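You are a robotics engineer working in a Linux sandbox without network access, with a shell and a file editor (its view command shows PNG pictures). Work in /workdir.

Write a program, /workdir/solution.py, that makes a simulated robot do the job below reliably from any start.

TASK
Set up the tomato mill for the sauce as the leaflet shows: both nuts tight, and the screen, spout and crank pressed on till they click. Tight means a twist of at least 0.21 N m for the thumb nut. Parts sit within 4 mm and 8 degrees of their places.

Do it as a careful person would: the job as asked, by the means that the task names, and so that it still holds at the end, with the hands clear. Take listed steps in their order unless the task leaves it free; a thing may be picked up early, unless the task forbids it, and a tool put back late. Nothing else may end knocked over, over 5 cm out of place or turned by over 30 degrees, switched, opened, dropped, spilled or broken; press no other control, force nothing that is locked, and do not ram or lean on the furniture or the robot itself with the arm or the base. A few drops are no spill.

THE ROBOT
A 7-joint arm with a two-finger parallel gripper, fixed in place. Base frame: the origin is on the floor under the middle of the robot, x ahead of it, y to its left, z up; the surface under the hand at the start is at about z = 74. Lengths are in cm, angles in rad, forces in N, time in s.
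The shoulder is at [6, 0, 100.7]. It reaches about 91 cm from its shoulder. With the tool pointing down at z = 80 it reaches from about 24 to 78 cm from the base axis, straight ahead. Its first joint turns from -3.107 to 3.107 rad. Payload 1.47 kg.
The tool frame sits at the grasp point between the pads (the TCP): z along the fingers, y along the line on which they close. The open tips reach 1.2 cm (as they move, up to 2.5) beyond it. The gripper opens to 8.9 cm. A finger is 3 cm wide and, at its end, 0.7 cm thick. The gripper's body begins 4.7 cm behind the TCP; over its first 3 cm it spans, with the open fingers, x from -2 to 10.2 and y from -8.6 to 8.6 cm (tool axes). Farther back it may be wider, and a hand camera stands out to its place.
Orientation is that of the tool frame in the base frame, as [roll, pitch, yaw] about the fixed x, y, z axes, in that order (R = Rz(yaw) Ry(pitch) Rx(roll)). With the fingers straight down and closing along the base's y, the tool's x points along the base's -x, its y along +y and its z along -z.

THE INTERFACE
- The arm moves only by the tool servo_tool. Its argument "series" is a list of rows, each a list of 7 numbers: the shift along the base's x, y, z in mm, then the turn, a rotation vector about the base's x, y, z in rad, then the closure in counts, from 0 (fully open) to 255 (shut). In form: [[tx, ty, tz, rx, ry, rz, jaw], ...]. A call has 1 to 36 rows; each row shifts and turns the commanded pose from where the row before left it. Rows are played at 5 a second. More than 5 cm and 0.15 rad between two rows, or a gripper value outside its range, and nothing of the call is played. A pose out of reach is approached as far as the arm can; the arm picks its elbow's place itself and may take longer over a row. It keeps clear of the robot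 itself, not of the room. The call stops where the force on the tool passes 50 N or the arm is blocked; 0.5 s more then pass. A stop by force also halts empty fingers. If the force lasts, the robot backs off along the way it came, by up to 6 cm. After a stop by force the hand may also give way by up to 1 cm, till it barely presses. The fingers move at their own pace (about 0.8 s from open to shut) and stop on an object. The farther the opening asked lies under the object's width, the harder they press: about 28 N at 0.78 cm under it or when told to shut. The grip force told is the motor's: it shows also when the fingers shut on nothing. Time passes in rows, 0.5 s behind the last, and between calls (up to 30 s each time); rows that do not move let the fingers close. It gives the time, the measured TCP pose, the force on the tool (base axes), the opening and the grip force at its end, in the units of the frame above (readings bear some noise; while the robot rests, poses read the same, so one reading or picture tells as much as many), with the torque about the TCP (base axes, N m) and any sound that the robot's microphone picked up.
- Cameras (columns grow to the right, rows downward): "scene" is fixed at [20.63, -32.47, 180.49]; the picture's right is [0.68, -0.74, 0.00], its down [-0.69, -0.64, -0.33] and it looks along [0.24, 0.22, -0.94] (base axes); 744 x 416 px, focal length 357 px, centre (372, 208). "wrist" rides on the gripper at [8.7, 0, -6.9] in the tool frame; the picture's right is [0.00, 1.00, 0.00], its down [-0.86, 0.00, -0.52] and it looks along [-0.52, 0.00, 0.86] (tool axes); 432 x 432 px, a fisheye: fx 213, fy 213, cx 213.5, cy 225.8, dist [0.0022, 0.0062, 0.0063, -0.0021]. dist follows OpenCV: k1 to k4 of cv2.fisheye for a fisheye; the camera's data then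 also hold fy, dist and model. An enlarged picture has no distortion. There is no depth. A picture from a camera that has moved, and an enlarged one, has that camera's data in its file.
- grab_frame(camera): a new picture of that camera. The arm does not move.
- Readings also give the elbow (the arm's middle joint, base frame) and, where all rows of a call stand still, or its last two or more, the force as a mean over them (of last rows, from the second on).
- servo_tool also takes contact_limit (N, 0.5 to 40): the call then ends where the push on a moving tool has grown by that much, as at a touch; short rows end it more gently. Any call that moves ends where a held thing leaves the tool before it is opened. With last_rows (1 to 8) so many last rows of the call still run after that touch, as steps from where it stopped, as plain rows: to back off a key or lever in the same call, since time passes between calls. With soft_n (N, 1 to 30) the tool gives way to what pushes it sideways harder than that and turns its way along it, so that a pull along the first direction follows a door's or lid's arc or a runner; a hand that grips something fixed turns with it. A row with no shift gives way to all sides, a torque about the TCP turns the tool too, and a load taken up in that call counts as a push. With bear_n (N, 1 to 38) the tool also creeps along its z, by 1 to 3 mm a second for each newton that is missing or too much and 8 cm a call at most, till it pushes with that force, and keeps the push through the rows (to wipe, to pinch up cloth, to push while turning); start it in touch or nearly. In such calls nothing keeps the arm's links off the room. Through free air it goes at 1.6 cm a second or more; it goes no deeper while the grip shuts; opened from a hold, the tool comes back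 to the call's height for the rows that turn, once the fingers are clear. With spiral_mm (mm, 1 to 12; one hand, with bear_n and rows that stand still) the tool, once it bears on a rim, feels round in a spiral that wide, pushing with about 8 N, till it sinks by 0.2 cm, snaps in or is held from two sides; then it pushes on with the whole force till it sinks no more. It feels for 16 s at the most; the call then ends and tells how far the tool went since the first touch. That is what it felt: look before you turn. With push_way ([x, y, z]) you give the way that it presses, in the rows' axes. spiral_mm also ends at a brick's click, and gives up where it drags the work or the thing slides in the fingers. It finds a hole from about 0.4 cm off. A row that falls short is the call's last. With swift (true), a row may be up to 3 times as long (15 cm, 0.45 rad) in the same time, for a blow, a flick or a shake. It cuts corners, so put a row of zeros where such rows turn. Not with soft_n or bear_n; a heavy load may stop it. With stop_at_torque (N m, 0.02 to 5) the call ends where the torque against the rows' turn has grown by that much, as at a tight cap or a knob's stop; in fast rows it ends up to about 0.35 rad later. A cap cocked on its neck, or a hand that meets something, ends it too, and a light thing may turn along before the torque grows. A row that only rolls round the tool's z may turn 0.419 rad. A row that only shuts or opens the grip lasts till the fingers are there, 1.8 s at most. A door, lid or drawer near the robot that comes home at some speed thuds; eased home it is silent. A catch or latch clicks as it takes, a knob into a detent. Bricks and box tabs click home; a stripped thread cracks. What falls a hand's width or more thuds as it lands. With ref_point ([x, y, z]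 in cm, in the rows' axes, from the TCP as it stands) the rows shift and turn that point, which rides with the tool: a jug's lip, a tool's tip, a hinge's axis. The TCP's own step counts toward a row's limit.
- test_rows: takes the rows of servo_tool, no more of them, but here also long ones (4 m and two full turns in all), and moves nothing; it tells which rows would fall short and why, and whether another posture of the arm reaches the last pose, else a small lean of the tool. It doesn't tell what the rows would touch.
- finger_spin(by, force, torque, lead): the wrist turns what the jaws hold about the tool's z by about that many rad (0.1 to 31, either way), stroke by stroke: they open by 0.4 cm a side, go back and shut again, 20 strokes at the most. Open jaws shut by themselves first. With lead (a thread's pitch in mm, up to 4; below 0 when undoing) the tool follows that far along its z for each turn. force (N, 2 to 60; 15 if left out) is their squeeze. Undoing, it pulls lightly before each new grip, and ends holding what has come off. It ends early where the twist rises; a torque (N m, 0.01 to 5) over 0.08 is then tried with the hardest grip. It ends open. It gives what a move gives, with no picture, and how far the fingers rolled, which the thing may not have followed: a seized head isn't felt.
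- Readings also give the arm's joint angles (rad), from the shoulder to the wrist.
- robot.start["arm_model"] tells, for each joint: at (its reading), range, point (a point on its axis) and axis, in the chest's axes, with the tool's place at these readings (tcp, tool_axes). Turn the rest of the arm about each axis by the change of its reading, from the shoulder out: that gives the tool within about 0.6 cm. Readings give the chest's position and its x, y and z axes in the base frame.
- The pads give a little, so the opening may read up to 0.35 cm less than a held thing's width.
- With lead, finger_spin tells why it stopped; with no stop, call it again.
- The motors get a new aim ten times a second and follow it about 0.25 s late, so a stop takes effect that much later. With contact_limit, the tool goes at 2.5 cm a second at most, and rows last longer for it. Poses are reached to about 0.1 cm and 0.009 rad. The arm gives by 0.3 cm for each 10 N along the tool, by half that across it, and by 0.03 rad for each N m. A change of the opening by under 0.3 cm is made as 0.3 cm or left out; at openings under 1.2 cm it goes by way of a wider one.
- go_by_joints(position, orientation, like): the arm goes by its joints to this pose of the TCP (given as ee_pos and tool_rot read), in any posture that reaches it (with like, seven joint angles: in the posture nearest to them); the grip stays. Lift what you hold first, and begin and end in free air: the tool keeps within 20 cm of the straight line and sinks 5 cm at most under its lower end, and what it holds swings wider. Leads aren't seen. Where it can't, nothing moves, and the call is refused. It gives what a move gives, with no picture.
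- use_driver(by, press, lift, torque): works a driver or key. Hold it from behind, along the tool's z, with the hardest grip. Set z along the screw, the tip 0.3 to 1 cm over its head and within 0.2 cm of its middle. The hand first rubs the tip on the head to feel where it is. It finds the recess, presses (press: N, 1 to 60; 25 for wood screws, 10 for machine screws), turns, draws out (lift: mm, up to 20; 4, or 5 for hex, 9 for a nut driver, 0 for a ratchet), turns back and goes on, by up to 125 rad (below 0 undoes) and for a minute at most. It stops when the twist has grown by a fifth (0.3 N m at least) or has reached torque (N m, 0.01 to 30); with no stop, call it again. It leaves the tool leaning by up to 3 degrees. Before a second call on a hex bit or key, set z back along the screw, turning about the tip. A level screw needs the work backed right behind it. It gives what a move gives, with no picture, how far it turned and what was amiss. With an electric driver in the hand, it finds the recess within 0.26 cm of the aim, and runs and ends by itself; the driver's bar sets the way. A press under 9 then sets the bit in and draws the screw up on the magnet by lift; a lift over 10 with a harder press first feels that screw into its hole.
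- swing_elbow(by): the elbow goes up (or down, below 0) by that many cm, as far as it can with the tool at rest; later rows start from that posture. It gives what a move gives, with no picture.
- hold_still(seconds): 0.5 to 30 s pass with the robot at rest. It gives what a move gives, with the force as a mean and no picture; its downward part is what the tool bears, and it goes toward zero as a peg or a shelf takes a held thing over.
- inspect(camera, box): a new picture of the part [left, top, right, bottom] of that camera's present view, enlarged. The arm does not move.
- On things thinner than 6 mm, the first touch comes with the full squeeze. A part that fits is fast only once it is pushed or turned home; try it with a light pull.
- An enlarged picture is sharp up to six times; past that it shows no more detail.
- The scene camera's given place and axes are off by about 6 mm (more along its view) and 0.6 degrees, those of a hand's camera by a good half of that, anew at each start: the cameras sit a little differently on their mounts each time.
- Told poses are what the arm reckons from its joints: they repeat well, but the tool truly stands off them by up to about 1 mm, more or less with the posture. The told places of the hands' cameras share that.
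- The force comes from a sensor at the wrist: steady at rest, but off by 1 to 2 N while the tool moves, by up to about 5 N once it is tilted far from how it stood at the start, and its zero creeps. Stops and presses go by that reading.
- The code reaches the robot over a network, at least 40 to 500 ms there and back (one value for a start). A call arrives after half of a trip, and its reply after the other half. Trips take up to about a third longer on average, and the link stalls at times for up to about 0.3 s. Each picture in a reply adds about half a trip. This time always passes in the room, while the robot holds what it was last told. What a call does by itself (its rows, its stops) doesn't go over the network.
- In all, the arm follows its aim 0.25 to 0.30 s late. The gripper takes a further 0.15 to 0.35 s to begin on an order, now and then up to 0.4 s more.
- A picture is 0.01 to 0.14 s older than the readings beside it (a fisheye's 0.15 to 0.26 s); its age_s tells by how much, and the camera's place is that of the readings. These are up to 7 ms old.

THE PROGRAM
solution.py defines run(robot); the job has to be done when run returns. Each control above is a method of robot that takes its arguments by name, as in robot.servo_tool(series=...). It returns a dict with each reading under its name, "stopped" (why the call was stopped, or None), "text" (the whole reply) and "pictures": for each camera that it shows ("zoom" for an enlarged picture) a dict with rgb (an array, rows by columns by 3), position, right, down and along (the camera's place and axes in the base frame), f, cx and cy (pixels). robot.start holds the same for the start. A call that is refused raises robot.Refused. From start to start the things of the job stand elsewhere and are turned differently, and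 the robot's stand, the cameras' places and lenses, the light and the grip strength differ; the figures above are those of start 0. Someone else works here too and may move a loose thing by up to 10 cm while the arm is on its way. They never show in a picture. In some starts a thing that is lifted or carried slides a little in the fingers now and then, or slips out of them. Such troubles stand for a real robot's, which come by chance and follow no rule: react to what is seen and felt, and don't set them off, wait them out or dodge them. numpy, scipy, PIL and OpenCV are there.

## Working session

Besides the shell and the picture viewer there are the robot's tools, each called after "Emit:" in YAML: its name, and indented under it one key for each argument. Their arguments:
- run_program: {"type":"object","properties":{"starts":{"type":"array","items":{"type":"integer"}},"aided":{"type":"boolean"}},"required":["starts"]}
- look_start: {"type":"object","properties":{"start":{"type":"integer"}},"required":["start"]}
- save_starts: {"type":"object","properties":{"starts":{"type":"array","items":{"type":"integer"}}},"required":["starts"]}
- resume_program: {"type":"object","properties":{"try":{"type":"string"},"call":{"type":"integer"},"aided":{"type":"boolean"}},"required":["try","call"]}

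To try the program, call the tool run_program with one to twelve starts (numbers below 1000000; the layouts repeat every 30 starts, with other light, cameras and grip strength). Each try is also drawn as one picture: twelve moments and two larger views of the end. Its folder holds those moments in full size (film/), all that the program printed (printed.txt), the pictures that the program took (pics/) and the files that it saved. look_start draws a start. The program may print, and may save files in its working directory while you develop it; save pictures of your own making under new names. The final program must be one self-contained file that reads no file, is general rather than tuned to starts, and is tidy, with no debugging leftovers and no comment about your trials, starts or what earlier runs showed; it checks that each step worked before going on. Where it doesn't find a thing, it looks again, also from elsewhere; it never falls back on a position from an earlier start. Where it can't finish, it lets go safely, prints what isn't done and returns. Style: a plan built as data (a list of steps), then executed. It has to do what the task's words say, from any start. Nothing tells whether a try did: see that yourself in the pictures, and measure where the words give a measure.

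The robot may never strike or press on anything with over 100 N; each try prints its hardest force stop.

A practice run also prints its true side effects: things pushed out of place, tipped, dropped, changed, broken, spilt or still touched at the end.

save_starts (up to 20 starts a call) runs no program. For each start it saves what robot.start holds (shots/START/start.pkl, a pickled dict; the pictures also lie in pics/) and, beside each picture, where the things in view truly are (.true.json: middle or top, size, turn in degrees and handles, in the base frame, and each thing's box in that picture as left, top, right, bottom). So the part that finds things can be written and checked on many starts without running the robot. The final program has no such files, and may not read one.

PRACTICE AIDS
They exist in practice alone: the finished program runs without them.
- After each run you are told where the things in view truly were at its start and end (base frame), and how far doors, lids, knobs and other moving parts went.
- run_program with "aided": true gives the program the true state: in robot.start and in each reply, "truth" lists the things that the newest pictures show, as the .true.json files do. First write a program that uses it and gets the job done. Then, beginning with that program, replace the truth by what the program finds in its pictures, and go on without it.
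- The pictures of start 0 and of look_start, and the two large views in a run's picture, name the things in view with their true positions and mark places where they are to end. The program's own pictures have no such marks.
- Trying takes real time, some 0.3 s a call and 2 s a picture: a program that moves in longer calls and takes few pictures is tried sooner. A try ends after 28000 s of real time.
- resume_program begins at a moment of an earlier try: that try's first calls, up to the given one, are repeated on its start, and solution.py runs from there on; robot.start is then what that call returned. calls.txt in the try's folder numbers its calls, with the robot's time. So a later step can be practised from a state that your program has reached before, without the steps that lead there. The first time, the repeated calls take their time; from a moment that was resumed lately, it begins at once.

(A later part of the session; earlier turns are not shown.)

```bash
cd /workdir/dev; cat /tmp/d0.txt /tmp/d1.txt | cut -c1-300; sed -n 1,60p dry.py | cut -c1-200 | tail -32
```

```text
0 32s 
12 48s crank:  lean 0.51 c2.3 place 4.8 way 0.4  6s
7 34s 
22 44s 
def measure_held(s,old): return 0
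@patch_(Handler)
def take(s,old,g,st):
    INFO['pick']=f'lean {lean_of(st.path[-1]):.2f} c{st.cost:.1f}'; s.arm.robot.obj=0; s.arm.robot.grab=g.width; old(s,g,st)
@patch_(Arm)
def jaws(s,old,w):
    s.robot.obj=getattr(s.robot,'grab',0) if w==0 else 0
    if w==0: s.robot.grab=0
    old(s,w)
@patch_(Handler)
def lay_down(s,old,suits):
    old(s,suits); s.arm.robot.notes.append(f"parked {s.name} {carry(inverse(s.bench.poses['base']),s.bench.poses[s.name][:3,3])[:2].round()}")
@patch_(Handler)
def placing(s,old,*a):
    s.st=old(s,*a); return s.st
@patch_(Fitter)
def measure_mill(s,old): pass
@patch_(Fitter)
def slide(s,old,d,f): return old(s,max(d,0),f)
@patch_(Fitter)
def press(s,old,f):
    if f>10: s.arm.clicks+=[True]
@patch_(Fitter)
def pinch_on(s,old): old(s); s.arm.clicks+=[True]
@patch_(Fitter)
def draw_tight(s,old,m): return True
@patch_(Fitter)
def check(s,old): s.bench.open_up(s.arm.width)
STEPS['crank'].finish=Fitter.pinch_on
Arm.strokes=lambda s,*a: False
Q0=np.array([.3,-.3,0,1.9,0,1.4,0])
def dry(k,poses,steps=range(12)):
```

Emit:
run_program:
  starts: [1012,1013,1014,1015,1016,1017,1018,1019,1020,1021,1022,1023]
  aided: true

```text
start 1012: the program ran to its end; ended at 792 s after 345 calls; force stops 0; side effects: none; picture: runs/060_start1012/film.png
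truly, at the start (base frame, cm): mill housing middle [55.0, 33.1, 78.3], turned -55.0 degrees; mill worm middle [69.3, -23.5, 79.0], turned -22.0 degrees; spacer bush middle [28.7, 31.1, 77.0], turned -106.0 degrees; hopper middle [47.6, -34.9, 77.7], turned -78.0 degrees; tomato pusher middle [42.7, 8.6, 79.4], turned -94.0 degrees; pulp bowl middle [43.5, -15.3, 76.5], turned 137.0 degrees; skin cup middle [37.0, -3.7, 76.5], turned -151.0 degrees; thumb nut middle [38.8, 14.2, 75.0], turned 98.0 degrees; thumb nut middle [41.7, 19.0, 75.0], turned -76.0 degrees; cone screen middle [59.9, -21.1, 79.1], turned 79.0 degrees; skin spout middle [63.0, -32.7, 79.0], turned 94.0 degrees; mill crank middle [29.3, 39.7, 77.1], turned -3.0 degrees
truly, at the end (base frame, cm): mill housing middle [52.7, 13.0, 87.4], turned -75.0 degrees; mill worm middle [69.3, -23.5, 79.0], turned -22.0 degrees; spacer bush middle [28.7, 31.1, 77.0], turned -106.0 degrees; hopper middle [47.6, -34.9, 77.7], turned -78.0 degrees; tomato pusher middle [42.7, 8.6, 79.4], turned -94.0 degrees; pulp bowl middle [55.2, 3.6, 77.9], turned 168.0 degrees; skin cup middle [57.8, -5.7, 77.9], turned 180.0 degrees; thumb nut middle [38.8, 14.2, 75.0], turned 98.0 degrees; thumb nut middle [68.5, 29.1, 75.2], turned -119.0 degrees; cone screen middle [59.9, -21.1, 79.1], turned 79.0 degrees; skin spout middle [63.0, -32.7, 79.0], turned 94.0 degrees; mill crank middle [29.3, 39.7, 77.1], turned -3.0 degrees; leaflet middle [84.5, 13.3, 87.3], turned -75.0 degrees
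far nut: the far nut has slipped out of the fingers
far nut: no grip on the far nut is in reach
far nut: no grip on the far nut is in reach
far nut: no grip on the far nut is in reach
far nut: no grip on the far nut is in reach
far nut: no grip on the far nut is in reach
far nut: no grip on the far nut is in reach
far nut: no grip on the far nut is in reach
far nut: no grip on the far nut is in reach
far nut: no grip on the far nut is in reach
Stopped: the far nut could not be fitted. Not done: far nut, near nut, worm, screen, spout, bush, crank, hopper, pusher.

start 1013: the program ran to its end; ended at 2091 s after 997 calls; force stops 0; side effects: none; picture: runs/060_start1013/film.png
truly, at the start (base frame, cm): mill housing middle [31.2, 62.0, 78.3], turned 7.0 degrees; mill worm middle [80.9, 28.5, 79.0], turned 22.0 degrees; spacer bush middle [18.7, 44.5, 77.0], turned -5.0 degrees; hopper middle [73.6, 3.9, 77.7], turned -27.0 degrees; tomato pusher middle [35.8, 24.9, 79.4], turned 170.0 degrees; pulp bowl middle [55.6, 12.8, 76.5], turned -110.0 degrees; skin cup middle [46.7, 23.6, 76.5], turned 161.0 degrees; thumb nut middle [37.4, 19.1, 75.0], turned 109.0 degrees; thumb nut middle [31.3, 40.1, 75.0], turned 149.0 degrees; cone screen middle [72.6, 23.6, 79.1], turned 123.0 degrees; skin spout middle [82.9, 17.6, 79.0], turned 138.0 degrees; mill crank middle [10.2, 43.4, 77.1], turned 97.0 degrees; crank rest middle [12.5, 43.7, 75.2], turned 7.0 degrees
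truly, at the end (base frame, cm): mill housing middle [43.1, 41.4, 87.4], turned 70.0 degrees; mill worm middle [45.6, 40.0, 86.5], turned 58.0 degrees; spacer bush middle [38.0, 44.4, 86.5], turned 51.0 degrees; hopper middle [73.6, 3.9, 77.7], turned -27.0 degrees; tomato pusher middle [35.8, 24.9, 79.4], turned 170.0 degrees; pulp bowl middle [51.6, 36.6, 77.9], turned -89.0 degrees; skin cup middle [59.9, 31.7, 77.9], turned 131.0 degrees; thumb nut middle [46.9, 45.9, 84.7], turned 89.0 degrees; thumb nut middle [41.1, 35.8, 84.7], turned 51.0 degrees; cone screen middle [51.9, 36.4, 86.6], turned -124.0 degrees; skin spout middle [58.1, 32.9, 86.6], turned -120.0 degrees; mill crank middle [39.3, 50.0, 75.2], turned 3.0 degrees
bowl: the bowl has slipped out of the fingers
housing: the arm was stopped on its way: the held thing left the tool; the commanded pose is now the measured one
near nut: the near nut has slipped out of the fingers
crank: the crank has slipped out of the fingers
crank: the arm was stopped on its way: stopped in row 3: the arm was blocked (arm near the robot's body); the commanded pose is now the measured one
crank: the arm was stopped on its way: stopped in row 3: the arm was blocked (arm near the robot's body); the commanded pose is now the measured one
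crank: the arm was stopped on its way: stopped in row 3: the arm was blocked (arm near the robot's body); the commanded pose is now the measured one
crank: the arm was stopped on its way: stopped in row 2: the arm was blocked (arm near the robot's body); the commanded pose is now the measured one
crank: the arm was stopped on its way: stopped in row 2: the arm was blocked (arm near the robot's body); the commanded pose is now the measured one
crank: the arm was stopped on its way: stopped in row 3: the arm was blocked (arm near the robot's body); the commanded pose is now the measured one
Stopped: not found: crank. Not done: crank, hopper, pusher.

start 1014: the program ran to its end; ended at 1298 s after 661 calls; force stops 0; side effects: none; picture: runs/060_start1014/film.png
truly, at the start (base frame, cm): mill housing middle [20.0, 55.4, 78.3], turned -67.0 degrees; mill worm middle [75.7, 27.4, 79.0], turned 23.0 degrees; spacer bush middle [9.1, 45.8, 77.0], turned -28.0 degrees; hopper middle [68.3, 4.3, 77.7], turned -37.0 degrees; tomato pusher middle [31.6, 32.3, 79.4], turned 55.0 degrees; pulp bowl middle [48.8, 15.4, 76.5], turned -14.0 degrees; skin cup middle [36.6, 20.7, 76.5], turned 107.0 degrees; thumb nut middle [12.0, 28.5, 75.0], turned 124.0 degrees; thumb nut middle [21.6, 40.1, 75.0], turned 174.0 degrees; cone screen middle [67.3, 22.4, 79.1], turned 124.0 degrees; skin spout middle [77.7, 16.4, 79.0], turned 139.0 degrees; mill crank middle [0.8, 48.1, 77.1], turned 75.0 degrees; crank rest middle [3.1, 47.4, 75.2], turned -15.0 degrees
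truly, at the end (base frame, cm): mill housing middle [38.1, 41.4, 87.4], turned 91.0 degrees; mill worm middle [40.7, 40.0, 86.5], turned 58.0 degrees; spacer bush middle [32.9, 44.4, 86.5], turned 6.0 degrees; hopper middle [39.1, 40.9, 94.0], turned -41.0 degrees; tomato pusher middle [39.1, 41.0, 95.1], turned -155.0 degrees; pulp bowl middle [46.5, 36.6, 77.9], turned 18.0 degrees; skin cup middle [55.0, 31.8, 77.9], turned 77.0 degrees; thumb nut middle [41.9, 45.9, 84.7], turned 103.0 degrees; thumb nut middle [36.1, 35.8, 84.7], turned 59.0 degrees; cone screen middle [46.9, 36.4, 86.6], turned -120.0 degrees; skin spout middle [53.0, 32.9, 86.6], turned -120.0 degrees; mill crank middle [28.6, 46.7, 83.1], turned 37.0 degrees; crank rest middle [3.1, 47.4, 75.2], turned -15.0 degrees; leaflet middle [53.2, 66.8, 87.3], turned -32.0 degrees
near nut: the near nut has slipped out of the fingers
screen: the screen has slipped out of the fingers
spout: the spout has slipped out of the fingers
hopper: the hopper has slipped out of the fingers
The mill is set up.

start 1015: the program ran to its end; ended at 3614 s after 1412 calls; force stops 0; side effects: none; picture: runs/060_start1015/film.png
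truly, at the start (base frame, cm): mill housing middle [18.3, 66.1, 78.3], turned -10.0 degrees; mill worm middle [66.1, 39.3, 79.0], turned 27.0 degrees; spacer bush middle [4.2, 57.5, 77.0], turned -18.0 degrees; hopper middle [57.4, 14.7, 77.7], turned -27.0 degrees; tomato pusher middle [27.8, 26.4, 79.4], turned 98.0 degrees; pulp bowl middle [38.8, 22.9, 76.5], turned -24.0 degrees; skin cup middle [28.2, 34.3, 76.5], turned -72.0 degrees; thumb nut middle [17.8, 47.8, 75.0], turned 18.0 degrees; thumb nut middle [8.8, 45.4, 75.0], turned 45.0 degrees; cone screen middle [58.2, 33.7, 79.1], turned 128.0 degrees; skin spout middle [69.0, 28.6, 79.0], turned 143.0 degrees; mill crank middle [-4.3, 58.3, 77.1], turned 85.0 degrees; crank rest middle [-2.0, 58.1, 75.2], turned -5.0 degrees
truly, at the end (base frame, cm): mill housing middle [28.1, 51.4, 87.4], turned 70.0 degrees; mill worm middle [30.6, 50.0, 86.5], turned 57.0 degrees; spacer bush middle [23.0, 54.4, 86.5], turned -118.0 degrees; hopper middle [57.4, 14.7, 77.7], turned -27.0 degrees; tomato pusher middle [27.8, 26.4, 79.4], turned 98.0 degrees; pulp bowl middle [36.5, 46.6, 77.9], turned -7.0 degrees; skin cup middle [45.0, 41.8, 77.9], turned -130.0 degrees; thumb nut middle [31.9, 55.9, 84.7], turned -92.0 degrees; thumb nut middle [26.1, 45.8, 84.7], turned 163.0 degrees; cone screen middle [36.9, 46.4, 86.6], turned 61.0 degrees; skin spout middle [43.0, 42.9, 86.6], turned -122.0 degrees; mill crank middle [6.4, 48.7, 75.2], turned 150.0 degrees; crank rest middle [-2.0, 58.1, 75.2], turned -4.0 degrees
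cup: the cup has slipped out of the fingers
housing: the housing has slipped out of the fingers
bush: the bush has slipped out of the fingers
crank: the arm was stopped on its way: the held thing left the tool; the commanded pose is now the measured one
crank: the way for the crank cannot be cleared
crank: the crank has slipped out of the fingers
crank: the way for the crank cannot be cleared
crank: the way for the crank cannot be cleared
crank: the way for the crank cannot be cleared
crank: the way for the crank cannot be cleared
crank: the way for the crank cannot be cleared
crank: the crank has slipped out of the fingers
crank: the way for the crank cannot be cleared
Stopped: the crank could not be fitted. Not done: crank, hopper, pusher.

start 1016: the program ran to its end; ended at 2231 s after 1111 calls; force stops 0; side effects: none; picture: runs/060_start1016/film.png
truly, at the start (base frame, cm): mill housing middle [26.8, 65.0, 78.3], turned -28.0 degrees; mill worm middle [77.1, 29.6, 79.0], turned 25.0 degrees; spacer bush middle [18.0, 34.5, 77.0], turned -60.0 degrees; hopper middle [68.2, 4.5, 77.7], turned -22.0 degrees; tomato pusher middle [29.9, 47.5, 79.4], turned 90.0 degrees; pulp bowl middle [43.0, 18.9, 76.5], turned 8.0 degrees; skin cup middle [31.1, 31.9, 76.5], turned -3.0 degrees; thumb nut middle [33.6, 21.7, 75.0], turned -47.0 degrees; thumb nut middle [10.0, 60.5, 75.0], turned 66.0 degrees; cone screen middle [68.9, 24.3, 79.1], turned 126.0 degrees; skin spout middle [79.5, 18.7, 79.0], turned 141.0 degrees; mill crank middle [12.3, 40.9, 77.1], turned 42.0 degrees; drying rack middle [75.4, 25.3, 76.3], turned -28.0 degrees
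truly, at the end (base frame, cm): mill housing middle [38.1, 41.4, 87.4], turned -30.0 degrees; mill worm middle [77.1, 29.6, 79.0], turned 25.0 degrees; spacer bush middle [18.0, 34.5, 77.0], turned -60.0 degrees; hopper middle [68.2, 4.5, 77.7], turned -22.0 degrees; tomato pusher middle [29.9, 47.5, 79.4], turned 90.0 degrees; pulp bowl middle [46.6, 36.5, 77.9], turned 9.0 degrees; skin cup middle [55.0, 31.8, 77.9], turned -63.0 degrees; thumb nut middle [16.6, 6.8, 5.6], turned -77.0 degrees; thumb nut middle [10.0, 60.5, 75.0], turned 66.0 degrees; cone screen middle [68.9, 24.3, 79.1], turned 126.0 degrees; skin spout middle [79.5, 18.7, 79.0], turned 141.0 degrees; mill crank middle [12.3, 40.9, 77.1], turned 42.0 degrees; drying rack middle [75.4, 25.3, 76.3], turned -28.0 degrees; leaflet middle [59.5, 63.0, 87.3], turned -35.0 degrees
far nut: the far nut has slipped out of the fingers
far nut: no grip on the far nut is in reach
far nut: the far nut is not where it was
far nut: no grip on the far nut is in reach
far nut: no grip on the far nut is in reach
far nut: the far nut is not where it was
far nut: no grip on the far nut is in reach
far nut: no grip on the far nut is in reach
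far nut: no grip on the far nut is in reach
far nut: no grip on the far nut is in reach
Stopped: the far nut could not be fitted. Not done: far nut, near nut, worm, screen, spout, bush, crank, hopper, pusher.

start 1017: the program ran to its end; ended at 4475 s after 1857 calls; force stops 0; side effects: none; picture: runs/060_start1017/film.png
truly, at the start (base frame, cm): mill housing middle [14.5, 58.3, 78.3], turned 7.0 degrees; mill worm middle [70.7, 32.4, 79.0], turned 23.0 degrees; spacer bush middle [5.8, 51.1, 77.0], turned -36.0 degrees; hopper middle [63.1, 9.0, 77.7], turned -26.0 degrees; tomato pusher middle [17.2, 30.1, 79.4], turned -58.0 degrees; pulp bowl middle [43.4, 18.1, 76.5], turned 120.0 degrees; skin cup middle [35.0, 29.7, 76.5], turned 76.0 degrees; thumb nut middle [24.3, 54.0, 75.0], turned -123.0 degrees; thumb nut middle [23.7, 31.9, 75.0], turned 8.0 degrees; cone screen middle [62.3, 27.4, 79.1], turned 124.0 degrees; skin spout middle [72.7, 21.4, 79.0], turned 139.0 degrees; mill crank middle [-2.1, 54.5, 77.1], turned 66.0 degrees
truly, at the end (base frame, cm): mill housing middle [33.0, 46.4, 87.4], turned 80.0 degrees; mill worm middle [35.5, 45.1, 86.5], turned 57.0 degrees; spacer bush middle [27.9, 49.4, 86.5], turned -104.0 degrees; hopper middle [63.1, 9.0, 77.7], turned -26.0 degrees; tomato pusher middle [17.2, 30.1, 79.4], turned -58.0 degrees; pulp bowl middle [41.6, 41.6, 77.9], turned 135.0 degrees; skin cup middle [49.9, 36.8, 77.9], turned 30.0 degrees; thumb nut middle [31.1, 40.8, 84.7], turned 15.0 degrees; thumb nut middle [36.9, 50.9, 84.7], turned 78.0 degrees; cone screen middle [41.8, 41.5, 86.6], turned 61.0 degrees; skin spout middle [48.0, 37.9, 86.6], turned 60.0 degrees; mill crank middle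 [14.8, 47.7, 75.2], turned 60.0 degrees; crank rest middle [0.1, 53.5, 75.2], turned -24.0 degrees
cup: the cup has slipped out of the fingers
spout: the spout has slipped out of the fingers
spout: the spout is not where it was
spout: the spout does not go in
crank: the crank has slipped out of the fingers
crank: the arm was stopped on its way: stopped in row 2: the arm was blocked (arm near the robot's body); the commanded pose is now the measured one
crank: the arm was stopped on its way: stopped in row 2: the arm was blocked (arm near the robot's body); the commanded pose is now the measured one
crank: the way for the crank cannot be cleared
crank: the way for the crank cannot be cleared
crank: the way for the crank cannot be cleared
crank: the way for the crank cannot be cleared
crank: the way for the crank cannot be cleared
crank: the way for the crank cannot be cleared
crank: the way for the crank cannot be cleared
Stopped: the crank could not be fitted. Not done: crank, hopper, pusher.

start 1018: the program ran to its end; ended at 1656 s after 864 calls; force stops 0; side effects: none; picture: runs/060_start1018/film.png
truly, at the start (base frame, cm): mill housing middle [13.9, 63.8, 78.3], turned -24.0 degrees; mill worm middle [72.8, 38.2, 79.0], turned 13.0 degrees; spacer bush middle [16.7, 41.2, 77.0], turned -61.0 degrees; hopper middle [64.0, 14.7, 77.7], turned -30.0 degrees; tomato pusher middle [28.0, 43.2, 79.4], turned 42.0 degrees; pulp bowl middle [49.0, 22.7, 76.5], turned -30.0 degrees; skin cup middle [34.0, 27.6, 76.5], turned 14.0 degrees; thumb nut middle [27.0, 63.6, 75.0], turned 126.0 degrees; thumb nut middle [43.8, 32.2, 75.0], turned 106.0 degrees; cone screen middle [63.7, 34.5, 79.1], turned 114.0 degrees; skin spout middle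 [73.0, 27.0, 79.0], turned 130.0 degrees; mill crank middle [11.1, 47.7, 77.1], turned 41.0 degrees; crank rest middle [12.6, 45.9, 75.2], turned -49.0 degrees
truly, at the end (base frame, cm): mill housing middle [33.1, 51.4, 87.4], turned 124.0 degrees; mill worm middle [35.7, 49.9, 86.5], turned -121.0 degrees; spacer bush middle [27.9, 54.3, 86.5], turned 43.0 degrees; hopper middle [34.0, 50.9, 94.0], turned 2.0 degrees; tomato pusher middle [34.0, 51.0, 95.1], turned 57.0 degrees; pulp bowl middle [41.5, 46.6, 77.9], turned -32.0 degrees; skin cup middle [49.9, 41.7, 77.9], turned -58.0 degrees; thumb nut middle [31.1, 45.8, 84.7], turned 112.0 degrees; thumb nut middle [36.9, 55.9, 84.7], turned 117.0 degrees; cone screen middle [41.8, 46.4, 86.6], turned -120.0 degrees; skin spout middle [48.0, 42.9, 86.6], turned -120.0 degrees; mill crank middle [23.6, 56.8, 83.2], turned 7.0 degrees; crank rest middle [12.6, 45.9, 75.2], turned -48.0 degrees
bowl: the bowl has slipped out of the fingers
near nut: the near nut has slipped out of the fingers
near nut: the arm was stopped on its way: stopped in row 3: the arm was blocked (arm near the robot's body); the commanded pose is now the measured one
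worm: the worm has slipped out of the fingers
screen: the screen has slipped out of the fingers
screen: the screen did not go home
The mill is set up.

start 1019: the program ran to its end; ended at 1536 s after 590 calls; force stops 0; side effects: mill pusher on the floor; mill pusher is still touched; picture: runs/060_start1019/film.png
truly, at the start (base frame, cm): mill housing middle [46.1, 19.8, 78.3], turned -82.0 degrees; mill worm middle [71.1, -30.5, 79.0], turned -20.0 degrees; spacer bush middle [32.6, 26.6, 77.0], turned -121.0 degrees; hopper middle [48.6, -42.0, 77.7], turned -75.0 degrees; tomato pusher middle [35.9, 1.1, 79.4], turned -165.0 degrees; pulp bowl middle [47.9, -18.5, 76.5], turned 49.0 degrees; skin cup middle [37.2, -14.3, 76.5], turned -73.0 degrees; thumb nut middle [32.0, 14.1, 75.0], turned -35.0 degrees; thumb nut middle [45.7, -5.5, 75.0], turned 1.0 degrees; cone screen middle [61.6, -28.5, 79.1], turned 81.0 degrees; skin spout middle [65.2, -40.0, 79.0], turned 96.0 degrees; mill crank middle [35.4, 34.7, 77.1], turned -19.0 degrees
truly, at the end (base frame, cm): mill housing middle [52.7, 5.9, 87.4], turned -161.0 degrees; mill worm middle [71.1, -30.5, 79.0], turned -20.0 degrees; spacer bush middle [32.6, 26.6, 77.0], turned -121.0 degrees; hopper middle [48.6, -42.0, 77.7], turned -75.0 degrees; tomato pusher middle [20.2, 1.3, 6.4], turned -63.0 degrees; pulp bowl middle [55.3, -3.5, 77.9], turned 77.0 degrees; skin cup middle [57.8, -12.8, 77.9], turned -103.0 degrees; thumb nut middle [58.5, 6.4, 84.7], turned -71.0 degrees; thumb nut middle [32.2, -3.0, 75.3], turned 158.0 degrees; cone screen middle [61.6, -28.5, 79.1], turned 81.0 degrees; skin spout middle [65.2, -40.0, 79.0], turned 96.0 degrees; mill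 crank middle [35.4, 34.7, 77.1], turned -19.0 degrees; drying rack middle [67.0, -32.4, 76.3], turned -72.0 degrees; leaflet middle [84.5, 6.2, 87.3], turned -75.0 degrees
bowl: the bowl is not where it was
cup: the cup has slipped out of the fingers
near nut: the near nut has slipped out of the fingers
near nut: the near nut is not where it was
near nut: no grip on the near nut is in reach
Stopped: not found: pusher. Not done: near nut, worm, screen, spout, bush, crank, hopper, pusher.

start 1020: the program ran to its end; ended at 1868 s after 878 calls; force stops 0; side effects: none; picture: runs/060_start1020/film.png
truly, at the start (base frame, cm): mill housing middle [62.0, 32.5, 78.3], turned -45.0 degrees; mill worm middle [70.4, -31.2, 79.0], turned -20.0 degrees; spacer bush middle [38.6, 28.5, 77.0], turned -49.0 degrees; hopper middle [48.6, -42.0, 77.7], turned -75.0 degrees; tomato pusher middle [45.5, -8.2, 79.4], turned -68.0 degrees; pulp bowl middle [35.5, 4.4, 76.5], turned 66.0 degrees; skin cup middle [46.3, 21.4, 76.5], turned -98.0 degrees; thumb nut middle [43.5, -16.5, 75.0], turned -101.0 degrees; thumb nut middle [39.3, 17.8, 75.0], turned 63.0 degrees; cone screen middle [60.8, -29.2, 79.1], turned 81.0 degrees; skin spout middle [64.4, -40.6, 79.0], turned 96.0 degrees; mill crank middle [31.8, 33.7, 77.1], turned 53.0 degrees; crank rest middle [33.7, 32.2, 75.2], turned -37.0 degrees
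truly, at the end (base frame, cm): mill housing middle [52.7, 5.9, 87.4], turned 56.0 degrees; mill worm middle [53.5, 3.1, 86.5], turned 13.0 degrees; spacer bush middle [51.1, 11.6, 86.5], turned -9.0 degrees; hopper middle [53.1, 4.8, 94.0], turned 112.0 degrees; tomato pusher middle [53.1, 4.8, 95.1], turned -52.0 degrees; pulp bowl middle [55.3, -3.5, 77.9], turned 51.0 degrees; skin cup middle [57.9, -12.9, 77.9], turned -173.0 degrees; thumb nut middle [58.5, 6.4, 84.7], turned -46.0 degrees; thumb nut middle [47.3, 3.3, 84.7], turned -134.0 degrees; cone screen middle [55.5, -3.8, 86.6], turned 16.0 degrees; skin spout middle [57.4, -10.6, 86.6], turned -164.0 degrees; mill crank middle [49.7, 16.4, 83.1], turned -31.0 degrees; crank rest middle [33.7, 32.3, 75.2], turned -37.0 degrees
cup: the cup has slipped out of the fingers
far nut: the far nut has slipped out of the fingers
crank: the crank has slipped out of the fingers
hopper: the hopper has slipped out of the fingers
The mill is set up.

start 1021: the program ran to its end; ended at 2659 s after 1060 calls; force stops 0; side effects: mill spout on the floor; picture: runs/060_start1021/film.png
truly, at the start (base frame, cm): mill housing middle [21.6, 65.8, 78.3], turned -26.0 degrees; mill worm middle [71.5, 35.9, 79.0], turned 30.0 degrees; spacer bush middle [3.0, 48.1, 77.0], turned -41.0 degrees; hopper middle [63.0, 10.2, 77.7], turned -14.0 degrees; tomato pusher middle [24.5, 27.0, 79.4], turned 10.0 degrees; pulp bowl middle [47.2, 20.8, 76.5], turned -31.0 degrees; skin cup middle [19.8, 47.9, 76.5], turned -6.0 degrees; thumb nut middle [17.1, 29.2, 75.0], turned 177.0 degrees; thumb nut middle [26.5, 34.2, 75.0], turned 100.0 degrees; cone screen middle [63.9, 29.9, 79.1], turned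 131.0 degrees; skin spout middle [75.0, 25.3, 79.0], turned 146.0 degrees; mill crank middle [-4.5, 52.2, 77.1], turned 62.0 degrees
truly, at the end (base frame, cm): mill housing middle [33.1, 46.4, 87.4], turned 115.0 degrees; mill worm middle [35.5, 45.0, 86.5], turned 57.0 degrees; spacer bush middle [3.0, 48.1, 77.0], turned -41.0 degrees; hopper middle [63.0, 10.2, 77.7], turned -14.0 degrees; tomato pusher middle [24.4, 26.9, 79.4], turned 10.0 degrees; pulp bowl middle [41.6, 41.6, 77.9], turned -17.0 degrees; skin cup middle [50.0, 36.7, 77.9], turned -80.0 degrees; thumb nut middle [31.1, 40.8, 84.7], turned 158.0 degrees; thumb nut middle [36.9, 50.9, 84.7], turned 46.0 degrees; cone screen middle [41.9, 41.4, 86.6], turned 60.0 degrees; mill crank middle [-4.5, 52.2, 77.1], turned 62.0 degrees; drying rack middle [70.3, 31.9, 76.3], turned -22.0 degrees; leaflet middle [55.7, 67.6, 87.3], turned -34.0 degrees
far nut: the far nut has slipped out of the fingers
near nut: the near nut has slipped out of the fingers
screen: the screen has slipped out of the fingers
spout: the spout has slipped out of the fingers
spout: no grip on the spout is in reach
spout: the spout is not where it was
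spout: no grip on the spout is in reach
spout: no grip on the spout is in reach
spout: no grip on the spout is in reach
spout: the spout is not where it was
spout: no grip on the spout is in reach
spout: no grip on the spout is in reach
spout: the spout is not where it was
Stopped: the spout could not be fitted. Not done: spout, bush, crank, hopper, pusher.

start 1022: the program ran to its end; ended at 1009 s after 539 calls; force stops 0; side effects: none; picture: runs/060_start1022/film.png
truly, at the start (base frame, cm): mill housing middle [51.8, 40.6, 78.3], turned -60.0 degrees; mill worm middle [71.2, -22.7, 79.0], turned -20.0 degrees; spacer bush middle [33.1, 26.2, 77.0], turned -89.0 degrees; hopper middle [47.3, -33.3, 77.7], turned -67.0 degrees; tomato pusher middle [57.6, 24.8, 79.4], turned -46.0 degrees; pulp bowl middle [42.4, -14.9, 76.5], turned -82.0 degrees; skin cup middle [38.9, 15.4, 76.5], turned -167.0 degrees; thumb nut middle [46.3, -2.7, 75.0], turned -150.0 degrees; thumb nut middle [29.6, 16.4, 75.0], turned 72.0 degrees; cone screen middle [61.6, -20.7, 79.1], turned 81.0 degrees; skin spout middle [65.2, -32.1, 79.0], turned 96.0 degrees; mill crank middle [31.1, 34.6, 77.1], turned 14.0 degrees; crank rest middle [31.6, 32.3, 75.2], turned -76.0 degrees
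truly, at the end (base frame, cm): mill housing middle [56.9, 22.0, 78.5], turned -76.0 degrees; mill worm middle [71.2, -22.7, 79.0], turned -164.0 degrees; spacer bush middle [33.1, 26.2, 77.0], turned -89.0 degrees; hopper middle [47.3, -33.3, 77.7], turned -67.0 degrees; tomato pusher middle [71.9, 44.5, 75.8], turned -110.0 degrees; pulp bowl middle [55.3, 3.6, 77.9], turned -51.0 degrees; skin cup middle [57.8, -5.8, 77.9], turned 47.0 degrees; thumb nut middle [46.3, -2.7, 75.0], turned -150.0 degrees; thumb nut middle [29.6, 16.4, 75.0], turned 72.0 degrees; cone screen middle [61.9, -21.5, 79.1], turned -164.0 degrees; skin spout middle [65.2, -32.1, 79.0], turned 92.0 degrees; mill crank middle [31.1, 34.6, 77.1], turned 14.0 degrees; leaflet middle [83.6, 12.4, 87.3], turned -76.0 degrees; crank rest middle [31.6, 32.3, 75.2], turned -76.0 degrees
cup: the cup is not where it was
cup: the cup has slipped out of the fingers
housing: the housing has slipped out of the fingers
housing: no grip on the housing is in reach
housing: no grip on the housing is in reach
housing: no grip on the housing is in reach
housing: no grip on the housing is in reach
housing: no grip on the housing is in reach
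housing: no grip on the housing is in reach
housing: no grip on the housing is in reach
housing: no grip on the housing is in reach
housing: no grip on the housing is in reach
Stopped: the housing could not be fitted. Not done: housing, far nut, near nut, worm, screen, spout, bush, crank, hopper, pusher.

start 1023: the program ran to its end; ended at 1744 s after 731 calls; force stops 0; side effects: none; picture: runs/060_start1023/film.png
truly, at the start (base frame, cm): mill housing middle [25.0, 57.2, 78.3], turned -27.0 degrees; mill worm middle [78.8, 35.3, 79.0], turned 39.0 degrees; spacer bush middle [8.2, 43.8, 77.0], turned -22.0 degrees; hopper middle [68.9, 3.3, 77.7], turned -26.0 degrees; tomato pusher middle [24.9, 34.2, 79.4], turned -83.0 degrees; pulp bowl middle [54.0, 12.7, 76.5], turned -30.0 degrees; skin cup middle [34.8, 20.5, 76.5], turned -164.0 degrees; thumb nut middle [44.4, 25.0, 75.0], turned -58.0 degrees; thumb nut middle [42.9, 14.1, 75.0], turned -51.0 degrees; cone screen middle [72.2, 28.0, 79.1], turned 140.0 degrees; skin spout middle [83.9, 25.4, 79.0], turned 156.0 degrees; mill crank middle [-0.3, 45.2, 77.1], turned 81.0 degrees
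truly, at the end (base frame, cm): mill housing middle [38.2, 41.4, 87.4], turned 51.0 degrees; mill worm middle [40.6, 40.0, 86.5], turned 58.0 degrees; spacer bush middle [8.2, 43.8, 77.0], turned -22.0 degrees; hopper middle [68.9, 3.3, 77.7], turned -26.0 degrees; tomato pusher middle [24.9, 34.2, 79.4], turned -83.0 degrees; pulp bowl middle [46.5, 36.5, 77.9], turned -97.0 degrees; skin cup middle [55.0, 31.8, 77.9], turned 43.0 degrees; thumb nut middle [36.1, 35.8, 84.7], turned 151.0 degrees; thumb nut middle [41.9, 45.9, 84.7], turned -14.0 degrees; cone screen middle [46.9, 36.4, 86.6], turned 61.0 degrees; skin spout middle [61.2, 29.6, 75.8], turned -37.0 degrees; mill crank middle [-0.3, 45.2, 77.1], turned 81.0 degrees; drying rack middle [78.3, 30.7, 76.3], turned -13.0 degrees; leaflet middle [60.7, 63.2, 87.3], turned -32.0 degrees
bowl: the bowl has slipped out of the fingers
cup: the cup has slipped out of the fingers
cup: the cup does not go in
spout: the spout has slipped out of the fingers
spout: no grip on the spout is in reach
spout: no grip on the spout is in reach
spout: no grip on the spout is in reach
spout: no grip on the spout is in reach
spout: no grip on the spout is in reach
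spout: no grip on the spout is in reach
spout: no grip on the spout is in reach
spout: no grip on the spout is in reach
spout: no grip on the spout is in reach
Stopped: the spout could not be fitted. Not done: spout, bush, crank, hopper, pusher.
```

```bash
cd /workdir/dev; ls; wc -l src/*; cat tr; ls /workdir; ls /workdir/runs 2>/dev/null | tail -20
```

```text
F1.pkl
build.py
c1.py
c2.py
c3.py
c4.py
c5.py
c6.py
c7.py
c8.py
c9.py
col.py
dry.py
dry2.py
dryall
e1.py
e2.py
e3.py
f1.py
f2.py
f3.py
f4.py
final_046.py
fitd.py
geom.py
heldstat.py
layouts.pkl
layouts.py
lg
lib0.py
mk
mkk
models.py
mont.py
resid.py
shares.py
show.py
sol.py
src
src_033
src_036
src_042
src_044
src_045
src_046
src_051
story
sumry
t1.py
t2.py
t3.py
t4.py
t5.py
t6.py
t7.py
t8.py
t9.py
tr
tri.py
x1.py
x2.py
x3.py
x4.py
x5.py
x6.py
    19 src/0_head.py
   201 src/1_geom.py
   147 src/2_models.py
   347 src/3_see.py
   180 src/4_arm.py
   171 src/5_bench.py
   194 src/6_survey.py
   111 src/7_grip.py
   700 src/8_work.py
   142 src/9_dbg.py
  2212 total
#!/bin/bash
# tr RUN [n]: the lines before each trouble
grep -B${2:-4} "^TROUBLE" /workdir/runs/$1/log.txt | grep -v "^--" | sed 's/ T \[[^]]*\]//; s/the commanded pose.*//' | cut -c1-${3:-170}
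dev
pics
runs
shots
solution.py
start0
052_start1009
053_start1002
054_start1003
055_start1005
056_start1002
057_start1000
058_start1004
059_start1001
060_start1012
060_start1013
060_start1014
060_start1015
060_start1016
060_start1017
060_start1018
060_start1019
060_start1020
060_start1021
060_start1022
060_start1023
```

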